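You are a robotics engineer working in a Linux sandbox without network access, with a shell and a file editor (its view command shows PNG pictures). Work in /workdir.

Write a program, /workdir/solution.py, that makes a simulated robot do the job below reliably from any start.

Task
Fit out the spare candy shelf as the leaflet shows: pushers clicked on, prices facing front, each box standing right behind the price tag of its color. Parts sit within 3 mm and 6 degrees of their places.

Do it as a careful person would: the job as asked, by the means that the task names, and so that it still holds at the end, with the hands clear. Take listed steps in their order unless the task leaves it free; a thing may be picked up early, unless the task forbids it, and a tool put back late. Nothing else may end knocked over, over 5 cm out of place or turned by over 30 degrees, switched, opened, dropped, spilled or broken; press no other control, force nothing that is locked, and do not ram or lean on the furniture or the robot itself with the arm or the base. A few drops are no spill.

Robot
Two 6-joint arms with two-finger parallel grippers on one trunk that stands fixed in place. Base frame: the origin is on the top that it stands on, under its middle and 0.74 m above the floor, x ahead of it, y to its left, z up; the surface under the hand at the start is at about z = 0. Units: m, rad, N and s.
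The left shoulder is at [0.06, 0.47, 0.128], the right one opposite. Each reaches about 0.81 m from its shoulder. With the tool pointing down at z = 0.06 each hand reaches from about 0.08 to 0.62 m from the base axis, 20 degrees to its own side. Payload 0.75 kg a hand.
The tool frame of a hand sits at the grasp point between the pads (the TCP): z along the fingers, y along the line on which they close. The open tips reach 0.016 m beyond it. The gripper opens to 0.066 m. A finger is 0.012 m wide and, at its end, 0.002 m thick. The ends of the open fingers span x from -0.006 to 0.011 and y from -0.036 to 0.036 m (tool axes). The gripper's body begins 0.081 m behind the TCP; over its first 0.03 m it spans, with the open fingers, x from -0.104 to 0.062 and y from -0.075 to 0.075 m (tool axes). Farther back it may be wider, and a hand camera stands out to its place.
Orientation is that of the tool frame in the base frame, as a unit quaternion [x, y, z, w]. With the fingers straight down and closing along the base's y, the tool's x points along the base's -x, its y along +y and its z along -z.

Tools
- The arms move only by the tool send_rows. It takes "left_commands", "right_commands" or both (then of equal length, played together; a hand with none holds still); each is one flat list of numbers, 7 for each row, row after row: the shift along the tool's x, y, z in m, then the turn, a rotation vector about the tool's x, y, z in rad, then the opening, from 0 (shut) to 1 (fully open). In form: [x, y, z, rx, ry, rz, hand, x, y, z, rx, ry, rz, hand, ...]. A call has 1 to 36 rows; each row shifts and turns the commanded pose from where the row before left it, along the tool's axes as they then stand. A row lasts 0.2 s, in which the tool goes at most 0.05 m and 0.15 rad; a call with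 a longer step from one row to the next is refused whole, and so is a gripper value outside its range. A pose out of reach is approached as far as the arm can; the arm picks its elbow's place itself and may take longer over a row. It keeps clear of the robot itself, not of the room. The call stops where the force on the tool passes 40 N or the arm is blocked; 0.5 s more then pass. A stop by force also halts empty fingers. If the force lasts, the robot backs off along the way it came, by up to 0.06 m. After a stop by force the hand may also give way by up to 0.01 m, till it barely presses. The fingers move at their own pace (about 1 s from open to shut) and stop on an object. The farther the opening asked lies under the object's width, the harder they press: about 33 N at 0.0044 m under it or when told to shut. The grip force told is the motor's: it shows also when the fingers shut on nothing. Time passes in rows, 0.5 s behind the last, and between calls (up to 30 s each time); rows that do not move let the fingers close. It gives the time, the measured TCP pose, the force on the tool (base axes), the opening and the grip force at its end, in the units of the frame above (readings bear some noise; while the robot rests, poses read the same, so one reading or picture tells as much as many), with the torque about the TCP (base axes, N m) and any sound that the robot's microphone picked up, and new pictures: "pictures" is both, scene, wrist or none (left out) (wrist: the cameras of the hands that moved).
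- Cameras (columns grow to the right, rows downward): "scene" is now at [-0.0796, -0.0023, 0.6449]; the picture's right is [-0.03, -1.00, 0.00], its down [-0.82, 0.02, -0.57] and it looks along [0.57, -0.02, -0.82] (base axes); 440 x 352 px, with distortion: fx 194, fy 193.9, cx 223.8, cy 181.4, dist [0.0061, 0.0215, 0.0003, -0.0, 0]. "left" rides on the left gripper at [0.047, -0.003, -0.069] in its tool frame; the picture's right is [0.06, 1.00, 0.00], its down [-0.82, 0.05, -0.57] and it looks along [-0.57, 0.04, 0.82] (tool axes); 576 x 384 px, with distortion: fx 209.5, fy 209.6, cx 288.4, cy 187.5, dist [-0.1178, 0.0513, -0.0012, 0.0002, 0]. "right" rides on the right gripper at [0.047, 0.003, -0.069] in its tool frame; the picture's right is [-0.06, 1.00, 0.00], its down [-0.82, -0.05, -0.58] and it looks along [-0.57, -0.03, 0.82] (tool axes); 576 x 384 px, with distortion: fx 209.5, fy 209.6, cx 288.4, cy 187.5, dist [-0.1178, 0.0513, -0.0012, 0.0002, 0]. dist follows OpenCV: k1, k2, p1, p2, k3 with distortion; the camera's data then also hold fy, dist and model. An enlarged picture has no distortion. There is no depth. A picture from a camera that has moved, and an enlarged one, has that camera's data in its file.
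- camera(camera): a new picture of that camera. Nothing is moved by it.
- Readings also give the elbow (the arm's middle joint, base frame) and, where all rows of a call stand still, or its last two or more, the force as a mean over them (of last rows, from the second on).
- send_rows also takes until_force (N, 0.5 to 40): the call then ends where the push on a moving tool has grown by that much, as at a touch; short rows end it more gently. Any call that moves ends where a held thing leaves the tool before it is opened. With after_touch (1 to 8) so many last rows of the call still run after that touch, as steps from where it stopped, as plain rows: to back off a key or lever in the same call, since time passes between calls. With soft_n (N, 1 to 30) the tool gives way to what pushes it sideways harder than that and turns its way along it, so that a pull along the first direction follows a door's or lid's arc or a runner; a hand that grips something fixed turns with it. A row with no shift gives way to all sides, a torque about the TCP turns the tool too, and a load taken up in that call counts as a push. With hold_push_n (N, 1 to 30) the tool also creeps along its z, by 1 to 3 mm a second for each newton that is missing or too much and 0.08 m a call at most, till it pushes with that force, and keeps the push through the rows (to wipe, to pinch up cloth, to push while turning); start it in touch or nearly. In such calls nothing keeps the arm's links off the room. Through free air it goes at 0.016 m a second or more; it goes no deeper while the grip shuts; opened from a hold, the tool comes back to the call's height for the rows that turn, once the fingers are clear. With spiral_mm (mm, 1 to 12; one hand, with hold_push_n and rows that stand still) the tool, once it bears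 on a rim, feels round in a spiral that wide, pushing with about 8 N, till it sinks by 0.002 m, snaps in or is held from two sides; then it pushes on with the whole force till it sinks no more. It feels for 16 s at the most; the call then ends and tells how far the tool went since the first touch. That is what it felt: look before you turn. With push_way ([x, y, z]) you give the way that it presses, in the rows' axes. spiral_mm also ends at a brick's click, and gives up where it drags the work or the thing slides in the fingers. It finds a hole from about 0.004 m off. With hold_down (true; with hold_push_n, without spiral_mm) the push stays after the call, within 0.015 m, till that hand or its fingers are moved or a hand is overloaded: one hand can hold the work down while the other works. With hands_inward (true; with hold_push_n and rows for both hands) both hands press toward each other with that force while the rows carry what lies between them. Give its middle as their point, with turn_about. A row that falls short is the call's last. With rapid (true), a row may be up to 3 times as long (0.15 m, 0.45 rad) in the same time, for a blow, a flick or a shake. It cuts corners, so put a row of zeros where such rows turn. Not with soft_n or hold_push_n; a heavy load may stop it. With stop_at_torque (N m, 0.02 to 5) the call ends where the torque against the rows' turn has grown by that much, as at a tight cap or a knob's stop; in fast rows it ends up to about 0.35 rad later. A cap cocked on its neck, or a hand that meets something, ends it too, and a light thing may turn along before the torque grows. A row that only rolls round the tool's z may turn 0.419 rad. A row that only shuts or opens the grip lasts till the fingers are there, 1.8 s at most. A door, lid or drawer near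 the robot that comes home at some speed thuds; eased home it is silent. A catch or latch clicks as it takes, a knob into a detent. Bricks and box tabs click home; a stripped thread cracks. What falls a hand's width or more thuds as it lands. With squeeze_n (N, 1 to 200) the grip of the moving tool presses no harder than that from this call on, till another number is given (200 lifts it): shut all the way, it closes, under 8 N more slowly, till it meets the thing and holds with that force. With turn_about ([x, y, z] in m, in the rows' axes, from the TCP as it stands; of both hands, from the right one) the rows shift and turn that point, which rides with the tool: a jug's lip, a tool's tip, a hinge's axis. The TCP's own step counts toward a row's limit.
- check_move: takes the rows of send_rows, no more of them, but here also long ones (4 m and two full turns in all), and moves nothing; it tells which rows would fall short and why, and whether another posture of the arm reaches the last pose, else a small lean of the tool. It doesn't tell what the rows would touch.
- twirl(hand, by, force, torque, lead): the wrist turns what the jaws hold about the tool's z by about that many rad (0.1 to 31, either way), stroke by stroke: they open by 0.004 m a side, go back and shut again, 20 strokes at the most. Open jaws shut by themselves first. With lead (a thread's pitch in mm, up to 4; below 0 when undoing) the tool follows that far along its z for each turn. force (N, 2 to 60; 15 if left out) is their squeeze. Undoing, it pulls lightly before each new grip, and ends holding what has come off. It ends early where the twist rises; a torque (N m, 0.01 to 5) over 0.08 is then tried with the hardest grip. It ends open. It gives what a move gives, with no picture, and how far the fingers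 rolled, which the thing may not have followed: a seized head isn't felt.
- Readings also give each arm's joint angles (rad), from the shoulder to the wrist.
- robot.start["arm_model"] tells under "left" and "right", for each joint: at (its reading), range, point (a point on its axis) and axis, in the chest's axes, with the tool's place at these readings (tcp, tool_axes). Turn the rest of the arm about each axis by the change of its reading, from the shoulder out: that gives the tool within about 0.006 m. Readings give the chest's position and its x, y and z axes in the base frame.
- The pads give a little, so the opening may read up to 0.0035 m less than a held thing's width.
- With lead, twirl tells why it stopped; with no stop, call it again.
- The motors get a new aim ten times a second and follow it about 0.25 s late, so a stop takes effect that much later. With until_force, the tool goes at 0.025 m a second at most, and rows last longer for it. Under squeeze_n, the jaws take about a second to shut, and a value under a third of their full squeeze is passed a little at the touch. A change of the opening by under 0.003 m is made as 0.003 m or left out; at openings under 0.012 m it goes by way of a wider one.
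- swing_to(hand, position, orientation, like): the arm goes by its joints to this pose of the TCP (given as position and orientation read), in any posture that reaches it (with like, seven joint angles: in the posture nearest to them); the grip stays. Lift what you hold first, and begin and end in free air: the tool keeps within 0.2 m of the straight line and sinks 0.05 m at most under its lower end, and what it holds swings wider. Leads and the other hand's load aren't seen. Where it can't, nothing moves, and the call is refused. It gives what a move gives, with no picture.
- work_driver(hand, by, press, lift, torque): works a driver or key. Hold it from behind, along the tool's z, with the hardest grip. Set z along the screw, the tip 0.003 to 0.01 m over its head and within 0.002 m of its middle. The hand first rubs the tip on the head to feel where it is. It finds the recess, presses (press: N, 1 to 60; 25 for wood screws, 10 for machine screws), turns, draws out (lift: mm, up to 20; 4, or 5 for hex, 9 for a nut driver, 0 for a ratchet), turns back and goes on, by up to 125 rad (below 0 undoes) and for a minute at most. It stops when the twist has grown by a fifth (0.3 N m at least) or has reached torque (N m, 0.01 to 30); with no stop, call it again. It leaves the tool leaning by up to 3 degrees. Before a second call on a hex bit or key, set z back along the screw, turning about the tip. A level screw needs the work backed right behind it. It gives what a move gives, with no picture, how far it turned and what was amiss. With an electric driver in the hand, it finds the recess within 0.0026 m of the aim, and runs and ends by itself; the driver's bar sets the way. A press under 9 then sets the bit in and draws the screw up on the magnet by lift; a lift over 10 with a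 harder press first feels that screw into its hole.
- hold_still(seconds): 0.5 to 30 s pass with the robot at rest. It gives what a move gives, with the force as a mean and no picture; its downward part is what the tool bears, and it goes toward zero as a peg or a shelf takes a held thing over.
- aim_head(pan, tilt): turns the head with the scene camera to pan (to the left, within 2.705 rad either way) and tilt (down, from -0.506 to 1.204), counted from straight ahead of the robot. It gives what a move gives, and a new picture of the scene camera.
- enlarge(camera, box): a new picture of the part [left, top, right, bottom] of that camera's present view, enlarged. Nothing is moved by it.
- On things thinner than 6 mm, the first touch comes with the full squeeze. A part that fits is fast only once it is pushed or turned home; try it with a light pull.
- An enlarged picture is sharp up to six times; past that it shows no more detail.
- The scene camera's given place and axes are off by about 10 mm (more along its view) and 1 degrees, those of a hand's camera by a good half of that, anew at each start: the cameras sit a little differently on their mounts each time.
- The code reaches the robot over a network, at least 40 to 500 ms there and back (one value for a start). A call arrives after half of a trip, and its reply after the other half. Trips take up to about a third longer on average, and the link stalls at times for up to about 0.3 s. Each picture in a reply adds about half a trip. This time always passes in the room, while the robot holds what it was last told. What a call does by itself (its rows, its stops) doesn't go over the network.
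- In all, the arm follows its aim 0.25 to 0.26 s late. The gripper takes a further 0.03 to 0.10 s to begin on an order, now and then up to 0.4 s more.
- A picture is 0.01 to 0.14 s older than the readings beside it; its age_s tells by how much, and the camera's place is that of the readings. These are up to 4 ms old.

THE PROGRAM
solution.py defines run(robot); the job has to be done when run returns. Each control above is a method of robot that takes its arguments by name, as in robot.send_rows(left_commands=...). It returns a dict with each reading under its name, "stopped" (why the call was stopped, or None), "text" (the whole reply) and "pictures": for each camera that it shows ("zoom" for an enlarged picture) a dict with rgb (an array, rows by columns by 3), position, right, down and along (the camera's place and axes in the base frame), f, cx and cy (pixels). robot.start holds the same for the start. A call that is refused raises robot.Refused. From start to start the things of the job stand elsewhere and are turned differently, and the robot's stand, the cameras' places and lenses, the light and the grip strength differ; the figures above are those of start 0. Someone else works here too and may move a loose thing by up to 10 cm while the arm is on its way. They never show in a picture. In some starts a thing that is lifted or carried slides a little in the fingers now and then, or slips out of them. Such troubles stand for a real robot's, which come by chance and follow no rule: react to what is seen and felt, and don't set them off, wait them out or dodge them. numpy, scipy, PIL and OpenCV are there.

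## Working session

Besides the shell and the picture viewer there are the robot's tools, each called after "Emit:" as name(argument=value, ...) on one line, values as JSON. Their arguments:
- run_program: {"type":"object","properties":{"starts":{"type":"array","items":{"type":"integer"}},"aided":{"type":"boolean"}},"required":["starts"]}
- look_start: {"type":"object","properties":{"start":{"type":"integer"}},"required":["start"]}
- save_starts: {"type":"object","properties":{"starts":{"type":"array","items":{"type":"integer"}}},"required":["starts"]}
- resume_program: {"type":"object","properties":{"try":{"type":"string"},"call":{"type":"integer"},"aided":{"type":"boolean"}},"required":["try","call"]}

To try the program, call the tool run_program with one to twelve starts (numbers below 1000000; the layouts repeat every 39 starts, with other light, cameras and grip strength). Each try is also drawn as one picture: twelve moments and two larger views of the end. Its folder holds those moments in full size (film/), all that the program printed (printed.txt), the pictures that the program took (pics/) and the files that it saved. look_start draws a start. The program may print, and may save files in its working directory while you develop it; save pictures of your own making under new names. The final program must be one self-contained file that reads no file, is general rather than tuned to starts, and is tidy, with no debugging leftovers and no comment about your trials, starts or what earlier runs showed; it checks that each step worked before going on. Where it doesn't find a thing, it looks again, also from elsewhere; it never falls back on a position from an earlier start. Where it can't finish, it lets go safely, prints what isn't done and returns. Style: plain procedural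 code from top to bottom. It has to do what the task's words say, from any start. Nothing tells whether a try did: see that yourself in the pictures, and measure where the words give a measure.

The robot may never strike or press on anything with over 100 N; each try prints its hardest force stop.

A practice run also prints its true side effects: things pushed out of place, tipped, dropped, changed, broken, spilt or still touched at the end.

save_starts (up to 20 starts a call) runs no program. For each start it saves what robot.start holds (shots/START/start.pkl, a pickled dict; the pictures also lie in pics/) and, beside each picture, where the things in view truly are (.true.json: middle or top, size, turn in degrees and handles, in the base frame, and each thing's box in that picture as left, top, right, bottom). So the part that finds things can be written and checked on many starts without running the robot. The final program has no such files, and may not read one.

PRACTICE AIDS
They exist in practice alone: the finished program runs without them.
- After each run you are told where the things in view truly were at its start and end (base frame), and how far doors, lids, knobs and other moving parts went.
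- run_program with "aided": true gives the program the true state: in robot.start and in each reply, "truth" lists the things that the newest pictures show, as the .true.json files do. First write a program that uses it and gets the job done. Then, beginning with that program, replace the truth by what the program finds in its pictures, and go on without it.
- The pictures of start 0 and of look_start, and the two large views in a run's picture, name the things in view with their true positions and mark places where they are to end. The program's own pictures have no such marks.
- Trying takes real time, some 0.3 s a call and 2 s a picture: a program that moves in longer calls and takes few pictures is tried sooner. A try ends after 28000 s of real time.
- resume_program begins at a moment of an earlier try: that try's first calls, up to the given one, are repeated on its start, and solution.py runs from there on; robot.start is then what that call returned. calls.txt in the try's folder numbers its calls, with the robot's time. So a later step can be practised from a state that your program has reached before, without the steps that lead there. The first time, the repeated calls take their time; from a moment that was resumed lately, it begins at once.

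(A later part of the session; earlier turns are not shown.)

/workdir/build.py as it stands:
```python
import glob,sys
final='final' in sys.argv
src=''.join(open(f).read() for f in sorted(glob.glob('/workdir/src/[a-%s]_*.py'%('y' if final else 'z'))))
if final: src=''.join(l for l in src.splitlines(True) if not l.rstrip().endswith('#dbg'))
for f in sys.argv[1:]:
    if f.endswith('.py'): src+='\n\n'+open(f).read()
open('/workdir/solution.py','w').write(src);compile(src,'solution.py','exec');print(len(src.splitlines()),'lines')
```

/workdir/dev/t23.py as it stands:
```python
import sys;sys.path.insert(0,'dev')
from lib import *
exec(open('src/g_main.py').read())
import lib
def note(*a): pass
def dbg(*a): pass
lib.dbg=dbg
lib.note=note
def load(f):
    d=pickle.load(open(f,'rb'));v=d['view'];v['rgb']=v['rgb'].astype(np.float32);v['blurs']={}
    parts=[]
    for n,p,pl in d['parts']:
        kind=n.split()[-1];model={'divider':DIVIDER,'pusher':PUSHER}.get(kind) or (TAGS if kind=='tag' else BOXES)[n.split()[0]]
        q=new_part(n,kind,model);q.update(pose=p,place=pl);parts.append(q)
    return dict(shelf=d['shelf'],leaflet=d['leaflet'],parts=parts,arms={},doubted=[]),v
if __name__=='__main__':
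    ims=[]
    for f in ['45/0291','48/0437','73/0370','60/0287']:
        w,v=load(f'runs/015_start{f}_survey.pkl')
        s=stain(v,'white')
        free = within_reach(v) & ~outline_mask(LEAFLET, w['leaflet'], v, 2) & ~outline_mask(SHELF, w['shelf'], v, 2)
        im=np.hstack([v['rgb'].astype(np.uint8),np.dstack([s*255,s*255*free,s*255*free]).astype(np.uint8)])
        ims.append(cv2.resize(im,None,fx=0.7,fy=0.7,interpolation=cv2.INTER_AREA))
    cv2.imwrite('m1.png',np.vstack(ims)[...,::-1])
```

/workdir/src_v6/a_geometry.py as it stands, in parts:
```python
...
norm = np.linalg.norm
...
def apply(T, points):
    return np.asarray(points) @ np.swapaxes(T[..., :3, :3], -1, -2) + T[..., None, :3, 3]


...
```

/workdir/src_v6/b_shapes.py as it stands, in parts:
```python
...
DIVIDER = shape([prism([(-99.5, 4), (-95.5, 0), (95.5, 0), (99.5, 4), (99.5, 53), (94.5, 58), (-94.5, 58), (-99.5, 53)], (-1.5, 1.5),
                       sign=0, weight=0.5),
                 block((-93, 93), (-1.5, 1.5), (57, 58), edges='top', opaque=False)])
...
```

```bash
cd /workdir && cat > dev/t71.py <<'E'
from t25 import *
out=pickle.load(open('/tmp/t70.pkl','rb'));print(len(out))
pen=[]
for f,R,T0,e,shelf in out:
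    old=max(R[1:],key=lambda r:r[1]-2e-3*r[2]);pen.append(old[3])
    new=max(R,key=lambda r:r[1]-2e-3*r[2]-0.04*max(0,-r[3]-0.7))
    dif=norm(apply(old[4],DIVIDER['corners'])-apply(new[4],DIVIDER['corners']),axis=1).max()*1000
    if dif>0.8 or old[3]<-0.7 or old[2]>3:
        print(f[5:-9],'z %.0f'%(1000*e[2,3]),'old k%d %.3f slid %.1f pen %.1f'%old[:4],'| new k%d %.3f slid %.1f pen %.1f'%new[:4],'dif %.1f'%dif,'| near %.3f %.1f %.1f'%R[0][1:4])
E
PYTHONPATH=$PYTHONPATH:dev python3 dev/t71.py
```

```text
252
025_start129/0098 z 81 old k2 0.672 slid 7.0 pen 29.0 | new k2 0.672 slid 7.0 pen 29.0 dif 0.0 | near 0.462 3.2 33.0
025_start129/0162 z 164 old k12 0.500 slid 23.2 pen 85.8 | new k12 0.500 slid 23.2 pen 85.8 dif 0.0 | near 0.443 2.1 82.1
025_start129/0183 z 88 old k5 0.777 slid 24.1 pen 33.1 | new k5 0.777 slid 24.1 pen 33.1 dif 0.0 | near 0.476 4.0 34.7
025_start129/0240 z 19 old k6 0.731 slid 6.6 pen 0.0 | new k6 0.731 slid 6.6 pen 0.0 dif 0.0 | near 0.726 6.3 -0.0
025_start136/0096 z 87 old k8 0.584 slid 4.4 pen 33.8 | new k8 0.584 slid 4.4 pen 33.8 dif 0.0 | near 0.509 2.9 37.4
025_start136/0126 z 20 old k3 0.601 slid 6.9 pen -0.6 | new k3 0.601 slid 6.9 pen -0.6 dif 0.0 | near 0.580 0.6 0.5
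025_start136/0137 z 30 old k1 0.556 slid 3.0 pen -0.0 | new k1 0.556 slid 3.0 pen -0.0 dif 0.0 | near 0.550 2.1 -1.3
025_start136/0167 z 19 old k2 0.635 slid 21.9 pen 0.4 | new k2 0.635 slid 21.9 pen 0.4 dif 0.0 | near 0.352 0.7 0.1
025_start136/0242 z 80 old k7 0.732 slid 5.0 pen 28.2 | new k7 0.732 slid 5.0 pen 28.2 dif 0.0 | near 0.493 2.2 31.4
025_start136/0282 z 18 old k2 0.658 slid 3.0 pen 0.4 | new k2 0.658 slid 3.0 pen 0.4 dif 0.0 | near 0.655 3.0 0.4
025_start141/0102 z 84 old k2 0.569 slid 4.5 pen 32.4 | new k2 0.569 slid 4.5 pen 32.4 dif 0.0 | near 0.387 2.5 32.5
025_start141/0174 z 80 old k15 0.700 slid 12.7 pen 21.3 | new k15 0.700 slid 12.7 pen 21.3 dif 0.0 | near 0.300 1.6 31.1
025_start149/0094 z 82 old k4 0.614 slid 5.1 pen 30.8 | new k4 0.614 slid 5.1 pen 30.8 dif 0.0 | near 0.470 2.4 33.6
025_start149/0157 z 170 old k1 0.668 slid 12.1 pen 97.7 | new k0 0.671 slid 12.0 pen 98.3 dif 1.7 | near 0.671 12.0 98.3
025_start149/0175 z 86 old k2 0.562 slid 14.0 pen 35.4 | new k2 0.562 slid 14.0 pen 35.4 dif 0.0 | near 0.421 8.0 39.2
025_start151/0099 z 85 old k2 0.662 slid 5.4 pen 35.3 | new k2 0.662 slid 5.4 pen 35.3 dif 0.0 | near 0.517 2.2 35.3
025_start151/0163 z 82 old k2 0.542 slid 3.7 pen 31.7 | new k2 0.542 slid 3.7 pen 31.7 dif 0.0 | near 0.496 3.4 33.1
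025_start152/0102 z 85 old k2 0.518 slid 7.7 pen 32.5 | new k2 0.518 slid 7.7 pen 32.5 dif 0.0 | near 0.272 1.8 35.5
025_start152/0166 z 80 old k13 0.575 slid 16.3 pen 20.3 | new k13 0.575 slid 16.3 pen 20.3 dif 0.0 | near 0.205 0.9 32.3
025_start156/0160 z 80 old k2 0.610 slid 10.1 pen 31.5 | new k2 0.610 slid 10.1 pen 31.5 dif 0.0 | near 0.467 5.8 27.7
025_start156/0186 z 19 old k1 0.722 slid 4.0 pen -0.7 | new k1 0.722 slid 4.0 pen -0.7 dif 0.0 | near 0.721 3.9 -0.7
025_start157/0101 z 83 old k2 0.631 slid 8.2 pen 30.4 | new k2 0.631 slid 8.2 pen 30.4 dif 0.0 | near 0.375 3.8 35.2
025_start157/0166 z 82 old k2 0.703 slid 8.9 pen 30.4 | new k2 0.703 slid 8.9 pen 30.4 dif 0.0 | near 0.345 1.1 33.2
025_start158/0106 z 83 old k6 0.581 slid 6.6 pen 31.4 | new k6 0.581 slid 6.6 pen 31.4 dif 0.0 | near 0.541 3.1 31.8
025_start158/0169 z 82 old k2 0.660 slid 4.3 pen 30.7 | new k2 0.660 slid 4.3 pen 30.7 dif 0.0 | near 0.620 3.7 32.9
025_start158/0199 z 17 old k2 0.647 slid 3.3 pen 0.4 | new k2 0.647 slid 3.3 pen 0.4 dif 0.0 | near 0.479 0.9 -1.8
025_start159/0101 z 83 old k10 0.573 slid 6.4 pen 30.6 | new k10 0.573 slid 6.4 pen 30.6 dif 0.0 | near 0.327 4.3 34.6
025_start159/0168 z 77 old k2 0.558 slid 7.0 pen 26.1 | new k2 0.558 slid 7.0 pen 26.1 dif 0.0 | near 0.321 1.6 29.2
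025_start160/0105 z 47 old k4 0.621 slid 4.6 pen 6.3 | new k4 0.621 slid 4.6 pen 6.3 dif 0.0 | near 0.592 0.5 4.2
025_start160/0158 z 82 old k6 0.575 slid 9.1 pen 26.6 | new k6 0.575 slid 9.1 pen 26.6 dif 0.0 | near 0.316 3.1 31.8
025_start161/0097 z 81 old k2 0.454 slid 7.8 pen 29.9 | new k2 0.454 slid 7.8 pen 29.9 dif 0.0 | near 0.256 1.5 32.1
025_start161/0167 z 77 old k14 0.353 slid 24.9 pen 25.0 | new k14 0.353 slid 24.9 pen 25.0 dif 0.0 | near 0.275 2.3 27.6
025_start161/0178 z 47 old k5 0.702 slid 32.8 pen 8.1 | new k5 0.702 slid 32.8 pen 8.1 dif 0.0 | near 0.454 4.1 7.5
025_start161/0237 z 47 old k4 0.737 slid 1.3 pen 5.2 | new k0 0.739 slid 0.4 pen 4.3 dif 1.4 | near 0.739 0.4 4.3
025_start161/0268 z 21 old k12 0.764 slid 4.0 pen 0.5 | new k12 0.764 slid 4.0 pen 0.5 dif 0.0 | near 0.740 3.1 -0.9
023_start131/0143 z 82 old k2 0.654 slid 6.2 pen 35.2 | new k2 0.654 slid 6.2 pen 35.2 dif 0.0 | near 0.194 1.4 33.4
023_start132/0083 z 82 old k5 0.599 slid 9.7 pen 28.4 | new k5 0.599 slid 9.7 pen 28.4 dif 0.0 | near 0.258 2.6 32.2
023_start132/0144 z 81 old k2 0.633 slid 6.6 pen 27.3 | new k2 0.633 slid 6.6 pen 27.3 dif 0.0 | near 0.412 4.0 32.1
023_start132/0183 z 18 old k4 0.642 slid 3.4 pen 0.2 | new k4 0.642 slid 3.4 pen 0.2 dif 0.0 | near 0.568 1.3 -2.2
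023_start133/0082 z 84 old k2 0.578 slid 6.3 pen 30.8 | new k2 0.578 slid 6.3 pen 30.8 dif 0.0 | near 0.330 2.3 35.3
023_start133/0144 z 78 old k2 0.711 slid 3.3 pen 30.8 | new k2 0.711 slid 3.3 pen 30.8 dif 0.0 | near 0.689 2.1 31.0
023_start134/0118 z 30 old k8 0.767 slid 1.4 pen 0.5 | new k0 0.769 slid 1.3 pen 0.6 dif 0.9 | near 0.769 1.3 0.6
023_start134/0166 z 169 old k9 0.684 slid 6.8 pen 102.7 | new k9 0.684 slid 6.8 pen 102.7 dif 0.0 | near 0.614 6.0 102.4
023_start134/0186 z 85 old k2 0.743 slid 4.7 pen 34.1 | new k2 0.743 slid 4.7 pen 34.1 dif 0.0 | near 0.598 3.3 34.4
023_start134/0220 z 19 old k2 0.681 slid 4.0 pen 0.1 | new k2 0.681 slid 4.0 pen 0.1 dif 0.0 | near 0.606 2.9 -0.8
023_start136/0075 z 84 old k2 0.570 slid 3.8 pen 31.2 | new k2 0.570 slid 3.8 pen 31.2 dif 0.0 | near 0.497 2.2 35.2
023_start136/0084 z 45 old k3 0.596 slid 5.8 pen 1.8 | new k3 0.596 slid 5.8 pen 1.8 dif 0.0 | near 0.554 0.7 4.4
023_start136/0103 z 38 old k6 0.561 slid 9.1 pen -1.4 | new k2 0.555 slid 7.9 pen 1.8 dif 4.6 | near 0.469 1.0 1.4
023_start136/0113 z 46 old k3 0.541 slid 11.4 pen 8.0 | new k3 0.541 slid 11.4 pen 8.0 dif 0.0 | near 0.512 0.2 4.6
023_start136/0168 z 82 old k1 0.708 slid 3.9 pen 30.2 | new k1 0.708 slid 3.9 pen 30.2 dif 0.0 | near 0.515 1.9 33.2
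023_start140/0113 z 17 old k6 0.615 slid 3.2 pen -0.1 | new k6 0.615 slid 3.2 pen -0.1 dif 0.0 | near 0.580 2.6 -0.2
023_start140/0148 z 75 old k4 0.853 slid 13.0 pen 13.7 | new k4 0.853 slid 13.0 pen 13.7 dif 0.0 | near 0.269 1.8 28.5
023_start140/0185 z 19 old k2 0.774 slid 5.4 pen 0.5 | new k2 0.774 slid 5.4 pen 0.5 dif 0.0 | near 0.525 2.0 -1.5
023_start141/0140 z 86 old k9 0.508 slid 10.3 pen 37.2 | new k9 0.508 slid 10.3 pen 37.2 dif 0.0 | near 0.393 2.7 37.1
023_start141/0148 z 46 old k7 0.467 slid 13.0 pen 7.6 | new k7 0.467 slid 13.0 pen 7.6 dif 0.0 | near 0.381 0.7 3.0
023_start141/0162 z 32 old k6 0.456 slid 1.4 pen -1.2 | new k0 0.454 slid 1.2 pen -1.0 dif 0.4 | near 0.454 1.2 -1.0
023_start141/0199 z 39 old k2 0.517 slid 13.6 pen 1.3 | new k2 0.517 slid 13.6 pen 1.3 dif 0.0 | near 0.183 1.5 1.7
023_start141/0225 z 39 old k2 0.524 slid 14.5 pen 1.3 | new k2 0.524 slid 14.5 pen 1.3 dif 0.0 | near 0.204 2.1 2.1
023_start141/0250 z 39 old k2 0.496 slid 16.0 pen 2.9 | new k2 0.496 slid 16.0 pen 2.9 dif 0.0 | near 0.211 2.4 0.3
023_start141/0278 z 39 old k6 0.483 slid 16.1 pen 1.6 | new k6 0.483 slid 16.1 pen 1.6 dif 0.0 | near 0.178 1.7 2.0
023_start141/0287 z 46 old k5 0.437 slid 8.3 pen 2.4 | new k0 0.434 slid 0.8 pen 4.4 dif 8.7 | near 0.434 0.8 4.4
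023_start141/0308 z 22 old k3 0.485 slid 9.3 pen -1.4 | new k0 0.462 slid 2.1 pen -0.2 dif 8.0 | near 0.462 2.1 -0.2
023_start141/0319 z 26 old k2 0.462 slid 2.5 pen -1.3 | new k15 0.454 slid 2.2 pen -1.1 dif 0.6 | near 0.449 2.0 -1.1
023_start141/0398 z 40 old k2 0.531 slid 15.6 pen 1.1 | new k2 0.531 slid 15.6 pen 1.1 dif 0.0 | near 0.196 1.3 2.2
023_start141/0402 z 184 old k13 0.151 slid 13.8 pen 138.0 | new k13 0.151 slid 13.8 pen 138.0 dif 0.0 | near 0.104 3.5 136.5
023_start141/0409 z 91 old k2 0.694 slid 3.2 pen 40.4 | new k2 0.694 slid 3.2 pen 40.4 dif 0.0 | near 0.654 1.5 40.3
023_start141/0449 z 38 old k3 0.722 slid 13.7 pen 1.4 | new k3 0.722 slid 13.7 pen 1.4 dif 0.0 | near 0.288 3.3 0.4
023_start141/0487 z 37 old k4 0.734 slid 13.6 pen 0.5 | new k4 0.734 slid 13.6 pen 0.5 dif 0.0 | near 0.378 5.3 -1.0
023_start141/0518 z 36 old k5 0.644 slid 14.6 pen 0.8 | new k5 0.644 slid 14.6 pen 0.8 dif 0.0 | near 0.265 4.3 -1.0
023_start141/0553 z 36 old k4 0.561 slid 14.0 pen 1.1 | new k4 0.561 slid 14.0 pen 1.1 dif 0.0 | near 0.209 3.3 -0.1
023_start141/0582 z 37 old k2 0.511 slid 14.5 pen 1.1 | new k2 0.511 slid 14.5 pen 1.1 dif 0.0 | near 0.280 5.0 0.6
023_start141/0615 z 37 old k4 0.502 slid 15.0 pen 0.9 | new k4 0.502 slid 15.0 pen 0.9 dif 0.0 | near 0.271 2.5 -0.8
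023_start141/0645 z 36 old k5 0.503 slid 14.7 pen 0.5 | new k5 0.503 slid 14.7 pen 0.5 dif 0.0 | near 0.284 2.5 0.2
023_start141/0672 z 36 old k6 0.525 slid 14.9 pen 1.0 | new k6 0.525 slid 14.9 pen 1.0 dif 0.0 | near 0.241 1.4 0.5
023_start141/0707 z 39 old k11 0.527 slid 16.5 pen 1.6 | new k11 0.527 slid 16.5 pen 1.6 dif 0.0 | near 0.270 3.3 -0.6
023_start141/0742 z 39 old k2 0.564 slid 13.9 pen 1.5 | new k2 0.564 slid 13.9 pen 1.5 dif 0.0 | near 0.358 5.0 0.3
023_start141/0770 z 38 old k8 0.568 slid 14.5 pen 0.3 | new k8 0.568 slid 14.5 pen 0.3 dif 0.0 | near 0.312 3.2 -0.6
023_start141/0780 z 46 old k7 0.497 slid 5.4 pen 1.4 | new k0 0.491 slid 0.4 pen 4.3 dif 9.6 | near 0.491 0.4 4.3
023_start141/0794 z 72 old k1 0.395 slid 3.3 pen 27.1 | new k0 0.396 slid 2.2 pen 27.6 dif 2.2 | near 0.396 2.2 27.6
023_start141/0818 z 87 old k5 0.393 slid 9.1 pen 35.1 | new k5 0.393 slid 9.1 pen 35.1 dif 0.0 | near 0.261 2.6 36.4
023_start141/0828 z 47 old k2 0.563 slid 5.8 pen 3.2 | new k2 0.563 slid 5.8 pen 3.2 dif 0.0 | near 0.540 2.3 1.9
023_start141/0866 z 47 old k3 0.549 slid 6.7 pen 0.3 | new k3 0.549 slid 6.7 pen 0.3 dif 0.0 | near 0.498 3.7 3.0
023_start141/0886 z 39 old k13 0.580 slid 9.1 pen 1.1 | new k13 0.580 slid 9.1 pen 1.1 dif 0.0 | near 0.307 1.1 2.1
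023_start141/0999 z 83 old k1 0.500 slid 4.2 pen 30.2 | new k1 0.500 slid 4.2 pen 30.2 dif 0.0 | near 0.397 2.6 33.0
023_start141/1024 z 39 old k2 0.606 slid 15.2 pen 2.7 | new k2 0.606 slid 15.2 pen 2.7 dif 0.0 | near 0.234 1.9 -0.5
023_start141/1056 z 38 old k2 0.569 slid 14.3 pen 0.2 | new k2 0.569 slid 14.3 pen 0.2 dif 0.0 | near 0.257 1.4 1.2
023_start141/1081 z 39 old k5 0.572 slid 15.4 pen 2.6 | new k5 0.572 slid 15.4 pen 2.6 dif 0.0 | near 0.285 4.3 0.4
023_start141/1119 z 40 old k2 0.548 slid 13.8 pen 0.8 | new k2 0.548 slid 13.8 pen 0.8 dif 0.0 | near 0.328 3.2 0.3
023_start141/1156 z 38 old k2 0.548 slid 13.6 pen 1.5 | new k2 0.548 slid 13.6 pen 1.5 dif 0.0 | near 0.374 4.8 -0.2
023_start141/1195 z 37 old k4 0.659 slid 13.9 pen 1.1 | new k4 0.659 slid 13.9 pen 1.1 dif 0.0 | near 0.193 2.2 -0.1
023_start141/1205 z 47 old k1 0.725 slid 4.7 pen 3.4 | new k1 0.725 slid 4.7 pen 3.4 dif 0.0 | near 0.725 4.7 3.4
023_start141/1265 z 37 old k4 0.656 slid 14.5 pen 1.0 | new k4 0.656 slid 14.5 pen 1.0 dif 0.0 | near 0.347 5.1 -0.3
023_start141/1301 z 37 old k2 0.563 slid 13.5 pen 1.1 | new k2 0.563 slid 13.5 pen 1.1 dif 0.0 | near 0.250 3.0 -0.2
023_start141/1331 z 38 old k3 0.519 slid 15.0 pen 2.1 | new k3 0.519 slid 15.0 pen 2.1 dif 0.0 | near 0.328 7.6 0.5
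023_start141/1367 z 38 old k6 0.503 slid 13.7 pen 1.2 | new k6 0.503 slid 13.7 pen 1.2 dif 0.0 | near 0.334 6.5 -0.0
023_start141/1396 z 38 old k12 0.521 slid 15.0 pen 0.8 | new k12 0.521 slid 15.0 pen 0.8 dif 0.0 | near 0.330 8.0 0.6
023_start141/1425 z 37 old k2 0.560 slid 15.7 pen 1.4 | new k2 0.560 slid 15.7 pen 1.4 dif 0.0 | near 0.242 2.4 0.4
023_start141/1453 z 37 old k12 0.557 slid 15.3 pen 3.1 | new k12 0.557 slid 15.3 pen 3.1 dif 0.0 | near 0.302 5.9 -0.3
023_start141/1482 z 38 old k2 0.591 slid 14.7 pen 1.3 | new k2 0.591 slid 14.7 pen 1.3 dif 0.0 | near 0.409 6.9 0.7
023_start141/1513 z 41 old k6 0.553 slid 14.8 pen 1.5 | new k6 0.553 slid 14.8 pen 1.5 dif 0.0 | near 0.358 7.2 0.9
023_start141/1520 z 171 old k1 0.227 slid 4.5 pen 92.6 | new k0 0.228 slid 4.8 pen 92.7 dif 0.3 | near 0.228 4.8 92.7
023_start142/0081 z 82 old k8 0.584 slid 4.5 pen 32.1 | new k8 0.584 slid 4.5 pen 32.1 dif 0.0 | near 0.450 1.8 32.0
023_start142/0147 z 81 old k2 0.600 slid 3.4 pen 30.5 | new k0 0.603 slid 3.4 pen 30.5 dif 0.0 | near 0.603 3.4 30.5
023_start142/0183 z 17 old k6 0.542 slid 3.8 pen -1.8 | new k3 0.529 slid 5.0 pen -0.0 dif 2.0 | near 0.503 1.3 -2.3
023_start143/0078 z 82 old k2 0.543 slid 5.2 pen 27.3 | new k2 0.543 slid 5.2 pen 27.3 dif 0.0 | near 0.402 1.6 33.0
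023_start143/0139 z 82 old k2 0.702 slid 7.9 pen 26.1 | new k2 0.702 slid 7.9 pen 26.1 dif 0.0 | near 0.479 2.4 31.3
023_start144/0086 z 84 old k7 0.576 slid 6.2 pen 29.4 | new k7 0.576 slid 6.2 pen 29.4 dif 0.0 | near 0.380 0.8 35.4
023_start144/0094 z 47 old k2 0.611 slid 3.2 pen 6.7 | new k2 0.611 slid 3.2 pen 6.7 dif 0.0 | near 0.511 0.4 5.0
023_start144/0147 z 80 old k3 0.631 slid 10.1 pen 25.0 | new k3 0.631 slid 10.1 pen 25.0 dif 0.0 | near 0.291 2.6 32.7
023_start144/0179 z 18 old k2 0.584 slid 3.2 pen 0.0 | new k2 0.584 slid 3.2 pen 0.0 dif 0.0 | near 0.438 0.6 -2.3
023_start145/0079 z 82 old k3 0.598 slid 9.2 pen 30.8 | new k3 0.598 slid 9.2 pen 30.8 dif 0.0 | near 0.408 1.5 33.9
023_start145/0089 z 45 old k15 0.720 slid 4.3 pen 2.0 | new k15 0.720 slid 4.3 pen 2.0 dif 0.0 | near 0.699 4.1 1.9
023_start145/0153 z 78 old k6 0.790 slid 11.1 pen 23.6 | new k6 0.790 slid 11.1 pen 23.6 dif 0.0 | near 0.199 1.1 30.2
023_start145/0191 z 21 old k1 0.647 slid 3.8 pen 0.3 | new k1 0.647 slid 3.8 pen 0.3 dif 0.0 | near 0.626 3.9 0.1
023_start148/0082 z 83 old k2 0.560 slid 5.2 pen 30.1 | new k2 0.560 slid 5.2 pen 30.1 dif 0.0 | near 0.354 1.8 34.8
023_start148/0143 z 83 old k1 0.551 slid 4.6 pen 31.2 | new k1 0.551 slid 4.6 pen 31.2 dif 0.0 | near 0.435 2.6 34.6
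```

```bash
cd /workdir && cp -r src src_v7 && python3 build.py
```

```text
1954 lines
```

Emit:
run_program(starts=[162,163,164,165,166,167,168,169,170,171,175,200])

```text
start 162: the program ran to its end; ended at 1201 s after 824 calls; force stops 0; side effects: none; picture: runs/026_start162/film.png
truly, at the start (base frame, m): lane divider middle [0.397, 0.346, 0.033], turned -97.0 degrees; lane divider middle [0.391, 0.292, 0.033], turned -97.0 degrees; red price tag middle [0.427, -0.228, 0.023], turned -90.0 degrees; raisin box middle [0.323, -0.309, 0.05], turned 26.0 degrees; green price tag middle [0.251, -0.227, 0.023], turned -90.0 degrees; mint box middle [0.427, -0.333, 0.05], turned -90.0 degrees; yellow price tag middle [0.339, -0.227, 0.023], turned -90.0 degrees; fruit chew box middle [0.251, -0.332, 0.05], turned -90.0 degrees; lane pusher middle [0.292, 0.223, 0.036], turned -97.0 degrees; lane pusher middle [0.358, 0.217, 0.022], turned 10.0 degrees; lane pusher middle [0.467, 0.202, 0.036], turned -97.0 degrees; divider tray middle [0.388, 0.267, 0.009], turned -97.0 degrees; spare candy shelf middle [0.375, 0.014, 0.03], turned -97.0 degrees; candy tray middle [0.339, -0.282, 0.007], turned -90.0 degrees; candy shelf leaflet middle [0.643, 0.284, 0.133], turned -97.0 degrees
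truly, at the end (base frame, m): lane divider middle [0.373, 0.055, 0.034], turned 83.0 degrees; lane divider middle [0.364, -0.025, 0.034], turned 83.0 degrees; red price tag middle [0.272, 0.108, 0.027], turned -97.0 degrees; raisin box middle [0.293, 0.107, 0.051], turned -96.0 degrees; green price tag middle [0.261, 0.029, 0.027], turned -97.0 degrees; mint box middle [0.284, 0.025, 0.051], turned -97.0 degrees; yellow price tag middle [0.253, -0.052, 0.027], turned -97.0 degrees; fruit chew box middle [0.273, -0.055, 0.051], turned -97.0 degrees; lane pusher middle [0.427, 0.008, 0.041], turned -97.0 degrees; lane pusher middle [0.417, -0.072, 0.041], turned -97.0 degrees; lane pusher middle [0.436, 0.088, 0.041], turned -97.0 degrees; candy tray middle [0.339, -0.282, 0.007], turned -90.0 degrees; divider tray middle [0.388, 0.267, 0.009], turned -97.0 degrees
The shelf is fitted out.

start 163: the program ran to its end; ended at 1366 s after 854 calls; force stops 0; side effects: none; picture: runs/026_start163/film.png
truly, at the start (base frame, m): lane divider middle [0.369, 0.296, 0.033], turned -97.0 degrees; lane divider middle [0.363, 0.242, 0.033], turned -97.0 degrees; red price tag middle [0.433, -0.335, 0.023], turned -98.0 degrees; raisin box middle [0.331, -0.427, 0.05], turned -98.0 degrees; green price tag middle [0.259, -0.311, 0.023], turned -98.0 degrees; mint box middle [0.435, -0.433, 0.05], turned 178.0 degrees; yellow price tag middle [0.346, -0.323, 0.023], turned -98.0 degrees; fruit chew box middle [0.244, -0.415, 0.05], turned -98.0 degrees; lane pusher middle [0.264, 0.173, 0.036], turned -97.0 degrees; lane pusher middle [0.351, 0.163, 0.036], turned -97.0 degrees; lane pusher middle [0.439, 0.152, 0.036], turned -97.0 degrees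; spare candy shelf middle [0.36, -0.072, 0.03], turned -96.0 degrees; divider tray middle [0.36, 0.217, 0.009], turned -97.0 degrees; candy tray middle [0.338, -0.377, 0.007], turned -98.0 degrees; candy shelf leaflet middle [0.627, 0.2, 0.133], turned -96.0 degrees
truly, at the end (base frame, m): lane divider middle [0.35, -0.111, 0.034], turned -96.0 degrees; lane divider middle [0.358, -0.03, 0.034], turned 84.0 degrees; red price tag middle [0.257, 0.021, 0.027], turned -96.0 degrees; raisin box middle [0.278, 0.02, 0.051], turned -97.0 degrees; green price tag middle [0.248, -0.06, 0.027], turned -96.0 degrees; mint box middle [0.269, -0.062, 0.051], turned -95.0 degrees; yellow price tag middle [0.238, -0.139, 0.027], turned -96.0 degrees; fruit chew box middle [0.259, -0.142, 0.051], turned -96.0 degrees; lane pusher middle [0.403, -0.157, 0.041], turned -96.0 degrees; lane pusher middle [0.412, -0.077, 0.041], turned -97.0 degrees; lane pusher middle [0.421, 0.004, 0.041], turned -97.0 degrees; candy tray middle [0.338, -0.377, 0.007], turned -98.0 degrees; divider tray middle [0.36, 0.217, 0.009], turned -97.0 degrees
Trying again: the left arm stopped: the divider slipped out
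The shelf is fitted out.

start 164: the program ran to its end; ended at 1557 s after 836 calls; force stops 0; side effects: none; picture: runs/026_start164/film.png
truly, at the start (base frame, m): lane divider middle [0.415, 0.352, 0.033], turned -105.0 degrees; lane divider middle [0.401, 0.299, 0.033], turned -105.0 degrees; red price tag middle [0.389, -0.228, 0.023], turned -102.0 degrees; raisin box middle [0.276, -0.304, 0.05], turned 65.0 degrees; green price tag middle [0.216, -0.192, 0.023], turned -102.0 degrees; mint box middle [0.367, -0.331, 0.05], turned -102.0 degrees; yellow price tag middle [0.303, -0.21, 0.023], turned -102.0 degrees; fruit chew box middle [0.2, -0.267, 0.05], turned 61.0 degrees; lane pusher middle [0.282, 0.266, 0.022], turned 166.0 degrees; lane pusher middle [0.378, 0.223, 0.036], turned -105.0 degrees; lane pusher middle [0.454, 0.222, 0.022], turned 49.0 degrees; spare candy shelf middle [0.359, 0.013, 0.03], turned -102.0 degrees; candy tray middle [0.291, -0.264, 0.007], turned -102.0 degrees; divider tray middle [0.394, 0.275, 0.009], turned -105.0 degrees; candy shelf leaflet middle [0.651, 0.258, 0.133], turned -102.0 degrees
truly, at the end (base frame, m): lane divider middle [0.345, -0.026, 0.034], turned 78.0 degrees; lane divider middle [0.362, 0.054, 0.034], turned 78.0 degrees; red price tag middle [0.266, 0.115, 0.027], turned -102.0 degrees; raisin box middle [0.286, 0.111, 0.051], turned 78.0 degrees; green price tag middle [0.248, 0.035, 0.027], turned -102.0 degrees; mint box middle [0.27, 0.031, 0.051], turned -100.0 degrees; yellow price tag middle [0.232, -0.044, 0.027], turned -102.0 degrees; fruit chew box middle [0.254, -0.048, 0.051], turned 79.0 degrees; lane pusher middle [0.394, -0.077, 0.041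], turned -101.0 degrees; lane pusher middle [0.427, 0.081, 0.041], turned -102.0 degrees; lane pusher middle [0.411, 0.002, 0.041], turned -102.0 degrees; candy tray middle [0.291, -0.264, 0.007], turned -102.0 degrees; divider tray middle [0.394, 0.275, 0.009], turned -105.0 degrees
Trying again: the left arm stopped: the divider slipped out
The shelf is fitted out.

start 165: the program ran to its end; ended at 1243 s after 839 calls; force stops 0; side effects: none; picture: runs/026_start165/film.png
truly, at the start (base frame, m): lane divider middle [0.404, 0.369, 0.033], turned -105.0 degrees; lane divider middle [0.389, 0.316, 0.033], turned -105.0 degrees; red price tag middle [0.39, -0.223, 0.023], turned -105.0 degrees; raisin box middle [0.292, -0.297, 0.05], turned -138.0 degrees; green price tag middle [0.22, -0.179, 0.023], turned -105.0 degrees; mint box middle [0.363, -0.325, 0.05], turned -105.0 degrees; yellow price tag middle [0.305, -0.201, 0.023], turned -105.0 degrees; fruit chew box middle [0.193, -0.28, 0.05], turned -105.0 degrees; lane pusher middle [0.282, 0.262, 0.036], turned -105.0 degrees; lane pusher middle [0.365, 0.264, 0.022], turned 73.0 degrees; lane pusher middle [0.452, 0.216, 0.036], turned -105.0 degrees; spare candy shelf middle [0.334, 0.024, 0.03], turned -103.0 degrees; candy tray middle [0.291, -0.254, 0.007], turned -105.0 degrees; divider tray middle [0.383, 0.292, 0.009], turned -105.0 degrees; candy shelf leaflet middle [0.632, 0.261, 0.133], turned -103.0 degrees
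truly, at the end (base frame, m): lane divider middle [0.337, 0.065, 0.034], turned -103.0 degrees; lane divider middle [0.319, -0.014, 0.034], turned 77.0 degrees; red price tag middle [0.243, 0.128, 0.027], turned -103.0 degrees; raisin box middle [0.264, 0.125, 0.051], turned -101.0 degrees; green price tag middle [0.224, 0.051, 0.027], turned -103.0 degrees; mint box middle [0.245, 0.046, 0.051], turned -104.0 degrees; yellow price tag middle [0.205, -0.028, 0.027], turned -103.0 degrees; fruit chew box middle [0.227, -0.034, 0.051], turned -104.0 degrees; lane pusher middle [0.385, 0.012, 0.041], turned -104.0 degrees; lane pusher middle [0.366, -0.067, 0.041], turned -102.0 degrees; lane pusher middle [0.404, 0.091, 0.041], turned -103.0 degrees; candy tray middle [0.291, -0.254, 0.007], turned -105.0 degrees; divider tray middle [0.382, 0.289, 0.009], turned -105.0 degrees
The shelf is fitted out.

start 166: the program ran to its end; ended at 1267 s after 812 calls; force stops 0; side effects: none; picture: runs/026_start166/film.png
truly, at the start (base frame, m): lane divider middle [0.371, 0.302, 0.033], turned -94.0 degrees; lane divider middle [0.367, 0.247, 0.033], turned -94.0 degrees; red price tag middle [0.479, -0.304, 0.023], turned -86.0 degrees; raisin box middle [0.399, -0.415, 0.05], turned -86.0 degrees; green price tag middle [0.303, -0.317, 0.023], turned -86.0 degrees; mint box middle [0.487, -0.408, 0.05], turned -86.0 degrees; yellow price tag middle [0.391, -0.31, 0.023], turned -86.0 degrees; fruit chew box middle [0.311, -0.421, 0.05], turned -86.0 degrees; lane pusher middle [0.272, 0.173, 0.036], turned -94.0 degrees; lane pusher middle [0.36, 0.167, 0.036], turned -94.0 degrees; lane pusher middle [0.448, 0.161, 0.036], turned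 -94.0 degrees; spare candy shelf middle [0.382, -0.039, 0.03], turned -90.0 degrees; divider tray middle [0.366, 0.222, 0.009], turned -94.0 degrees; candy tray middle [0.395, -0.365, 0.007], turned -86.0 degrees; candy shelf leaflet middle [0.619, 0.26, 0.133], turned -90.0 degrees
truly, at the end (base frame, m): lane divider middle [0.376, 0.001, 0.034], turned 90.0 degrees; lane divider middle [0.376, -0.08, 0.034], turned -90.0 degrees; red price tag middle [0.271, 0.042, 0.027], turned -90.0 degrees; raisin box middle [0.29, 0.043, 0.051], turned -90.0 degrees; green price tag middle [0.268, -0.038, 0.027], turned -90.0 degrees; mint box middle [0.29, -0.039, 0.051], turned 90.0 degrees; yellow price tag middle [0.269, -0.119, 0.027], turned -90.0 degrees; fruit chew box middle [0.29, -0.12, 0.051], turned -92.0 degrees; lane pusher middle [0.434, -0.121, 0.041], turned -90.0 degrees; lane pusher middle [0.435, -0.04, 0.041], turned -90.0 degrees; lane pusher middle [0.435, 0.041, 0.041], turned -90.0 degrees; candy tray middle [0.394, -0.365, 0.007], turned -86.0 degrees; divider tray middle [0.366, 0.221, 0.009], turned -94.0 degrees
The shelf is fitted out.

start 167: the program ran to its end; ended at 1276 s after 846 calls; force stops 0; side effects: none; picture: runs/026_start167/film.png
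truly, at the start (base frame, m): lane divider middle [0.364, 0.338, 0.033], turned -106.0 degrees; lane divider middle [0.349, 0.285, 0.033], turned -106.0 degrees; red price tag middle [0.393, -0.236, 0.023], turned -89.0 degrees; raisin box middle [0.307, -0.343, 0.05], turned -89.0 degrees; green price tag middle [0.217, -0.24, 0.023], turned -89.0 degrees; mint box middle [0.375, -0.317, 0.05], turned -131.0 degrees; yellow price tag middle [0.305, -0.238, 0.023], turned -89.0 degrees; fruit chew box middle [0.22, -0.345, 0.05], turned -89.0 degrees; lane pusher middle [0.233, 0.237, 0.022], turned 73.0 degrees; lane pusher middle [0.319, 0.195, 0.022], turned 72.0 degrees; lane pusher middle [0.382, 0.175, 0.022], turned -105.0 degrees; divider tray middle [0.343, 0.261, 0.009], turned -106.0 degrees; candy tray middle [0.306, -0.293, 0.007], turned -89.0 degrees; candy shelf leaflet middle [0.604, 0.246, 0.133], turned -102.0 degrees; spare candy shelf middle [0.312, 0.002, 0.03], turned -102.0 degrees
truly, at the end (base frame, m): lane divider middle [0.299, -0.038, 0.034], turned 78.0 degrees; lane divider middle [0.316, 0.041, 0.034], turned 78.0 degrees; red price tag middle [0.22, 0.103, 0.027], turned -103.0 degrees; raisin box middle [0.242, 0.098, 0.051], turned -102.0 degrees; green price tag middle [0.203, 0.024, 0.027], turned -102.0 degrees; mint box middle [0.224, 0.019, 0.051], turned -102.0 degrees; yellow price tag middle [0.186, -0.055, 0.027], turned -103.0 degrees; fruit chew box middle [0.208, -0.059, 0.051], turned -102.0 degrees; lane pusher middle [0.348, -0.09, 0.041], turned -102.0 degrees; lane pusher middle [0.382, 0.068, 0.041], turned -102.0 degrees; lane pusher middle [0.365, -0.011, 0.041], turned -102.0 degrees; candy tray middle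 [0.307, -0.293, 0.007], turned -89.0 degrees; divider tray middle [0.343, 0.261, 0.009], turned -106.0 degrees
Trying again: the right arm stopped: the yellow box slipped out
The shelf is fitted out.

start 168: the program ran to its end; ended at 1727 s after 950 calls; force stops 0; side effects: none; picture: runs/026_start168/film.png
truly, at the start (base frame, m): lane divider middle [0.161, 0.335, 0.033], turned -75.0 degrees; lane divider middle [0.176, 0.282, 0.033], turned -75.0 degrees; red price tag middle [0.412, -0.233, 0.023], turned -79.0 degrees; raisin box middle [0.33, -0.351, 0.05], turned 159.0 degrees; green price tag middle [0.239, -0.268, 0.023], turned -79.0 degrees; mint box middle [0.432, -0.336, 0.05], turned -79.0 degrees; yellow price tag middle [0.325, -0.25, 0.023], turned -79.0 degrees; fruit chew box middle [0.26, -0.371, 0.05], turned -79.0 degrees; lane pusher middle [0.11, 0.181, 0.036], turned -75.0 degrees; lane pusher middle [0.188, 0.188, 0.022], turned 91.0 degrees; lane pusher middle [0.272, 0.207, 0.022], turned 19.0 degrees; spare candy shelf middle [0.259, -0.043, 0.03], turned -81.0 degrees; candy shelf leaflet middle [0.441, 0.291, 0.133], turned -81.0 degrees; candy tray middle [0.336, -0.304, 0.007], turned -79.0 degrees; divider tray middle [0.182, 0.258, 0.009], turned -75.0 degrees
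truly, at the end (base frame, m): lane divider middle [0.259, -0.083, 0.034], turned -81.0 degrees; lane divider middle [0.246, -0.004, 0.034], turned 99.0 degrees; red price tag middle [0.134, 0.02, 0.027], turned -81.0 degrees; raisin box middle [0.155, 0.024, 0.051], turned -81.0 degrees; green price tag middle [0.147, -0.061, 0.027], turned -80.0 degrees; mint box middle [0.17, -0.057, 0.051], turned 100.0 degrees; yellow price tag middle [0.159, -0.14, 0.027], turned -80.0 degrees; fruit chew box middle [0.18, -0.137, 0.051], turned -81.0 degrees; lane pusher middle [0.297, 0.046, 0.041], turned -81.0 degrees; lane pusher middle [0.323, -0.114, 0.041], turned -81.0 degrees; lane pusher middle [0.31, -0.034, 0.041], turned -81.0 degrees; divider tray middle [0.182, 0.259, 0.009], turned -75.0 degrees; candy tray middle [0.336, -0.304, 0.007], turned -79.0 degrees; candy shelf leaflet middle [0.441, 0.291, 0.133], turned -81.0 degrees
The shelf is fitted out.

start 169: the program ran to its end; ended at 1381 s after 828 calls; force stops 0; side effects: none; picture: runs/026_start169/film.png
truly, at the start (base frame, m): lane divider middle [0.219, 0.335, 0.033], turned -83.0 degrees; lane divider middle [0.226, 0.281, 0.033], turned -83.0 degrees; red price tag middle [0.464, -0.262, 0.023], turned -67.0 degrees; raisin box middle [0.424, -0.393, 0.05], turned -67.0 degrees; green price tag middle [0.302, -0.331, 0.023], turned -67.0 degrees; mint box middle [0.505, -0.359, 0.05], turned -67.0 degrees; yellow price tag middle [0.383, -0.297, 0.023], turned -67.0 degrees; fruit chew box middle [0.35, -0.444, 0.05], turned 91.0 degrees; lane pusher middle [0.134, 0.209, 0.022], turned -5.0 degrees; lane pusher middle [0.234, 0.201, 0.036], turned -83.0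 degrees; lane pusher middle [0.321, 0.212, 0.036], turned -83.0 degrees; spare candy shelf middle [0.32, -0.022, 0.03], turned -78.0 degrees; candy tray middle [0.404, -0.347, 0.007], turned -67.0 degrees; divider tray middle [0.229, 0.256, 0.009], turned -83.0 degrees; candy shelf leaflet middle [0.485, 0.321, 0.133], turned -78.0 degrees
truly, at the end (base frame, m): lane divider middle [0.322, -0.062, 0.034], turned -78.0 degrees; lane divider middle [0.306, 0.017, 0.034], turned 102.0 degrees; red price tag middle [0.192, 0.035, 0.027], turned -78.0 degrees; raisin box middle [0.213, 0.038, 0.051], turned 102.0 degrees; green price tag middle [0.209, -0.044, 0.027], turned -78.0 degrees; mint box middle [0.23, -0.041, 0.051], turned 101.0 degrees; yellow price tag middle [0.226, -0.123, 0.027], turned -78.0 degrees; fruit chew box middle [0.247, -0.119, 0.051], turned 101.0 degrees; lane pusher middle [0.388, -0.09, 0.041], turned -78.0 degrees; lane pusher middle [0.371, -0.011, 0.041], turned -78.0 degrees; lane pusher middle [0.354, 0.069, 0.041], turned -78.0 degrees; divider tray middle [0.229, 0.255, 0.009], turned -83.0 degrees; candy tray middle [0.403, -0.348, 0.007], turned -66.0 degrees; candy shelf leaflet middle [0.485, 0.321, 0.133], turned -78.0 degrees
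The shelf is fitted out.

start 170: the program ran to its end; ended at 1096 s after 764 calls; force stops 0; side effects: none; picture: runs/026_start170/film.png
truly, at the start (base frame, m): lane divider middle [0.384, 0.316, 0.033], turned -98.0 degrees; lane divider middle [0.376, 0.262, 0.033], turned -98.0 degrees; red price tag middle [0.486, -0.334, 0.023], turned -106.0 degrees; raisin box middle [0.363, -0.421, 0.05], turned 84.0 degrees; green price tag middle [0.317, -0.287, 0.023], turned -106.0 degrees; mint box middle [0.477, -0.424, 0.05], turned 125.0 degrees; yellow price tag middle [0.402, -0.31, 0.023], turned -106.0 degrees; fruit chew box middle [0.288, -0.388, 0.05], turned -106.0 degrees; lane pusher middle [0.272, 0.2, 0.022], turned 52.0 degrees; lane pusher middle [0.353, 0.169, 0.022], turned -15.0 degrees; lane pusher middle [0.451, 0.171, 0.036], turned -98.0 degrees; spare candy shelf middle [0.375, -0.06, 0.03], turned -95.0 degrees; divider tray middle [0.373, 0.237, 0.009], turned -98.0 degrees; candy tray middle [0.387, -0.363, 0.007], turned -106.0 degrees; candy shelf leaflet middle [0.63, 0.207, 0.133], turned -95.0 degrees
truly, at the end (base frame, m): lane divider middle [0.373, -0.02, 0.034], turned 85.0 degrees; lane divider middle [0.365, -0.1, 0.034], turned -95.0 degrees; red price tag middle [0.27, 0.031, 0.027], turned -95.0 degrees; raisin box middle [0.29, 0.029, 0.051], turned 86.0 degrees; green price tag middle [0.261, -0.05, 0.027], turned -95.0 degrees; mint box middle [0.283, -0.052, 0.051], turned 84.0 degrees; yellow price tag middle [0.256, -0.131, 0.027], turned -95.0 degrees; fruit chew box middle [0.277, -0.133, 0.051], turned -95.0 degrees; lane pusher middle [0.419, -0.146, 0.041], turned -95.0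 degrees; lane pusher middle [0.427, -0.065, 0.041], turned -96.0 degrees; lane pusher middle [0.434, 0.015, 0.041], turned -95.0 degrees; candy tray middle [0.386, -0.363, 0.007], turned -106.0 degrees; divider tray middle [0.373, 0.238, 0.009], turned -98.0 degrees
The shelf is fitted out.

start 171: the program ran to its end; ended at 1497 s after 803 calls; force stops 0; side effects: none; picture: runs/026_start171/film.png
truly, at the start (base frame, m): lane divider middle [0.285, 0.388, 0.033], turned -82.0 degrees; lane divider middle [0.293, 0.334, 0.033], turned -82.0 degrees; red price tag middle [0.423, -0.199, 0.023], turned -70.0 degrees; raisin box middle [0.376, -0.328, 0.05], turned -70.0 degrees; green price tag middle [0.257, -0.259, 0.023], turned -70.0 degrees; mint box middle [0.459, -0.298, 0.05], turned -70.0 degrees; yellow price tag middle [0.34, -0.229, 0.023], turned -70.0 degrees; fruit chew box middle [0.301, -0.365, 0.05], turned -38.0 degrees; lane pusher middle [0.206, 0.227, 0.022], turned -9.0 degrees; lane pusher middle [0.292, 0.243, 0.022], turned 141.0 degrees; lane pusher middle [0.381, 0.255, 0.022], turned 172.0 degrees; divider tray middle [0.296, 0.309, 0.009], turned -82.0 degrees; candy shelf leaflet middle [0.551, 0.338, 0.133], turned -88.0 degrees; candy tray middle [0.359, -0.281, 0.007], turned -70.0 degrees; spare candy shelf middle [0.328, 0.029, 0.03], turned -88.0 degrees
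truly, at the end (base frame, m): lane divider middle [0.324, -0.013, 0.034], turned 92.0 degrees; lane divider middle [0.321, 0.068, 0.034], turned 92.0 degrees; red price tag middle [0.213, 0.104, 0.027], turned -87.0 degrees; raisin box middle [0.233, 0.106, 0.051], turned 92.0 degrees; green price tag middle [0.215, 0.024, 0.027], turned -88.0 degrees; mint box middle [0.238, 0.025, 0.051], turned -87.0 degrees; yellow price tag middle [0.219, -0.057, 0.027], turned -88.0 degrees; fruit chew box middle [0.241, -0.057, 0.051], turned 91.0 degrees; lane pusher middle [0.384, -0.051, 0.041], turned -88.0 degrees; lane pusher middle [0.381, 0.03, 0.041], turned -88.0 degrees; lane pusher middle [0.378, 0.111, 0.041], turned -88.0 degrees; divider tray middle [0.296, 0.31, 0.009], turned -82.0 degrees; candy tray middle [0.359, -0.281, 0.007], turned -70.0 degrees; candy shelf leaflet middle [0.551, 0.338, 0.133], turned -88.0 degrees
The shelf is fitted out.

start 175: the program ran to its end; ended at 1327 s after 772 calls; force stops 0; side effects: none; picture: runs/026_start175/film.png
truly, at the start (base frame, m): lane divider middle [0.31, 0.317, 0.033], turned -100.0 degrees; lane divider middle [0.301, 0.263, 0.033], turned -100.0 degrees; red price tag middle [0.409, -0.295, 0.023], turned -90.0 degrees; raisin box middle [0.328, -0.422, 0.05], turned -36.0 degrees; green price tag middle [0.233, -0.294, 0.023], turned -90.0 degrees; mint box middle [0.408, -0.4, 0.05], turned -90.0 degrees; yellow price tag middle [0.321, -0.294, 0.023], turned -90.0 degrees; fruit chew box middle [0.232, -0.399, 0.05], turned -90.0 degrees; lane pusher middle [0.199, 0.199, 0.036], turned -100.0 degrees; lane pusher middle [0.292, 0.169, 0.022], turned 180.0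 degrees; lane pusher middle [0.372, 0.17, 0.036], turned -100.0 degrees; spare candy shelf middle [0.32, -0.033, 0.03], turned -91.0 degrees; divider tray middle [0.297, 0.238, 0.009], turned -100.0 degrees; candy shelf leaflet middle [0.559, 0.263, 0.133], turned -91.0 degrees; candy tray middle [0.321, -0.349, 0.007], turned -90.0 degrees
truly, at the end (base frame, m): lane divider middle [0.313, -0.074, 0.034], turned 89.0 degrees; lane divider middle [0.314, 0.007, 0.034], turned 89.0 degrees; red price tag middle [0.207, 0.05, 0.027], turned -91.0 degrees; raisin box middle [0.228, 0.049, 0.051], turned 89.0 degrees; green price tag middle [0.205, -0.031, 0.027], turned -91.0 degrees; mint box middle [0.227, -0.032, 0.051], turned -91.0 degrees; yellow price tag middle [0.205, -0.113, 0.027], turned -91.0 degrees; fruit chew box middle [0.226, -0.113, 0.051], turned -91.0 degrees; lane pusher middle [0.372, -0.034, 0.041], turned -91.0 degrees; lane pusher middle [0.371, -0.115, 0.041], turned -91.0 degrees; lane pusher middle [0.373, 0.047, 0.041], turned -91.0 degrees; candy tray middle [0.32, -0.349, 0.007], turned -90.0 degrees; divider tray middle [0.297, 0.239, 0.009], turned -100.0 degrees
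The shelf is fitted out.

start 200: the program ran to its end; ended at 1220 s after 798 calls; force stops 0; side effects: none; picture: runs/026_start200/film.png
truly, at the start (base frame, m): lane divider middle [0.283, 0.315, 0.033], turned -82.0 degrees; lane divider middle [0.291, 0.261, 0.033], turned -82.0 degrees; red price tag middle [0.413, -0.271, 0.023], turned -74.0 degrees; raisin box middle [0.379, -0.417, 0.05], turned 106.0 degrees; green price tag middle [0.244, -0.32, 0.023], turned -74.0 degrees; mint box middle [0.442, -0.372, 0.05], turned -74.0 degrees; yellow price tag middle [0.328, -0.296, 0.023], turned -74.0 degrees; fruit chew box middle [0.273, -0.421, 0.05], turned -74.0 degrees; lane pusher middle [0.212, 0.169, 0.036], turned -82.0 degrees; lane pusher middle [0.3, 0.181, 0.036], turned -82.0 degrees; lane pusher middle [0.387, 0.193, 0.036], turned -82.0 degrees; divider tray middle [0.294, 0.236, 0.009], turned -82.0 degrees; spare candy shelf middle [0.325, -0.063, 0.03], turned -89.0 degrees; candy shelf leaflet middle [0.558, 0.239, 0.133], turned -89.0 degrees; candy tray middle [0.344, -0.349, 0.007], turned -74.0 degrees
truly, at the end (base frame, m): lane divider middle [0.321, -0.022, 0.034], turned 91.0 degrees; lane divider middle [0.321, -0.103, 0.034], turned -89.0 degrees; red price tag middle [0.213, 0.019, 0.027], turned -89.0 degrees; raisin box middle [0.234, 0.018, 0.051], turned -90.0 degrees; green price tag middle [0.214, -0.063, 0.027], turned -89.0 degrees; mint box middle [0.236, -0.063, 0.051], turned -90.0 degrees; yellow price tag middle [0.215, -0.143, 0.027], turned -89.0 degrees; fruit chew box middle [0.236, -0.144, 0.051], turned 90.0 degrees; lane pusher middle [0.38, -0.142, 0.041], turned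 -89.0 degrees; lane pusher middle [0.379, -0.061, 0.041], turned -89.0 degrees; lane pusher middle [0.378, 0.02, 0.041], turned -90.0 degrees; candy tray middle [0.344, -0.349, 0.007], turned -74.0 degrees; divider tray middle [0.294, 0.236, 0.009], turned -82.0 degrees
The shelf is fitted out.
```

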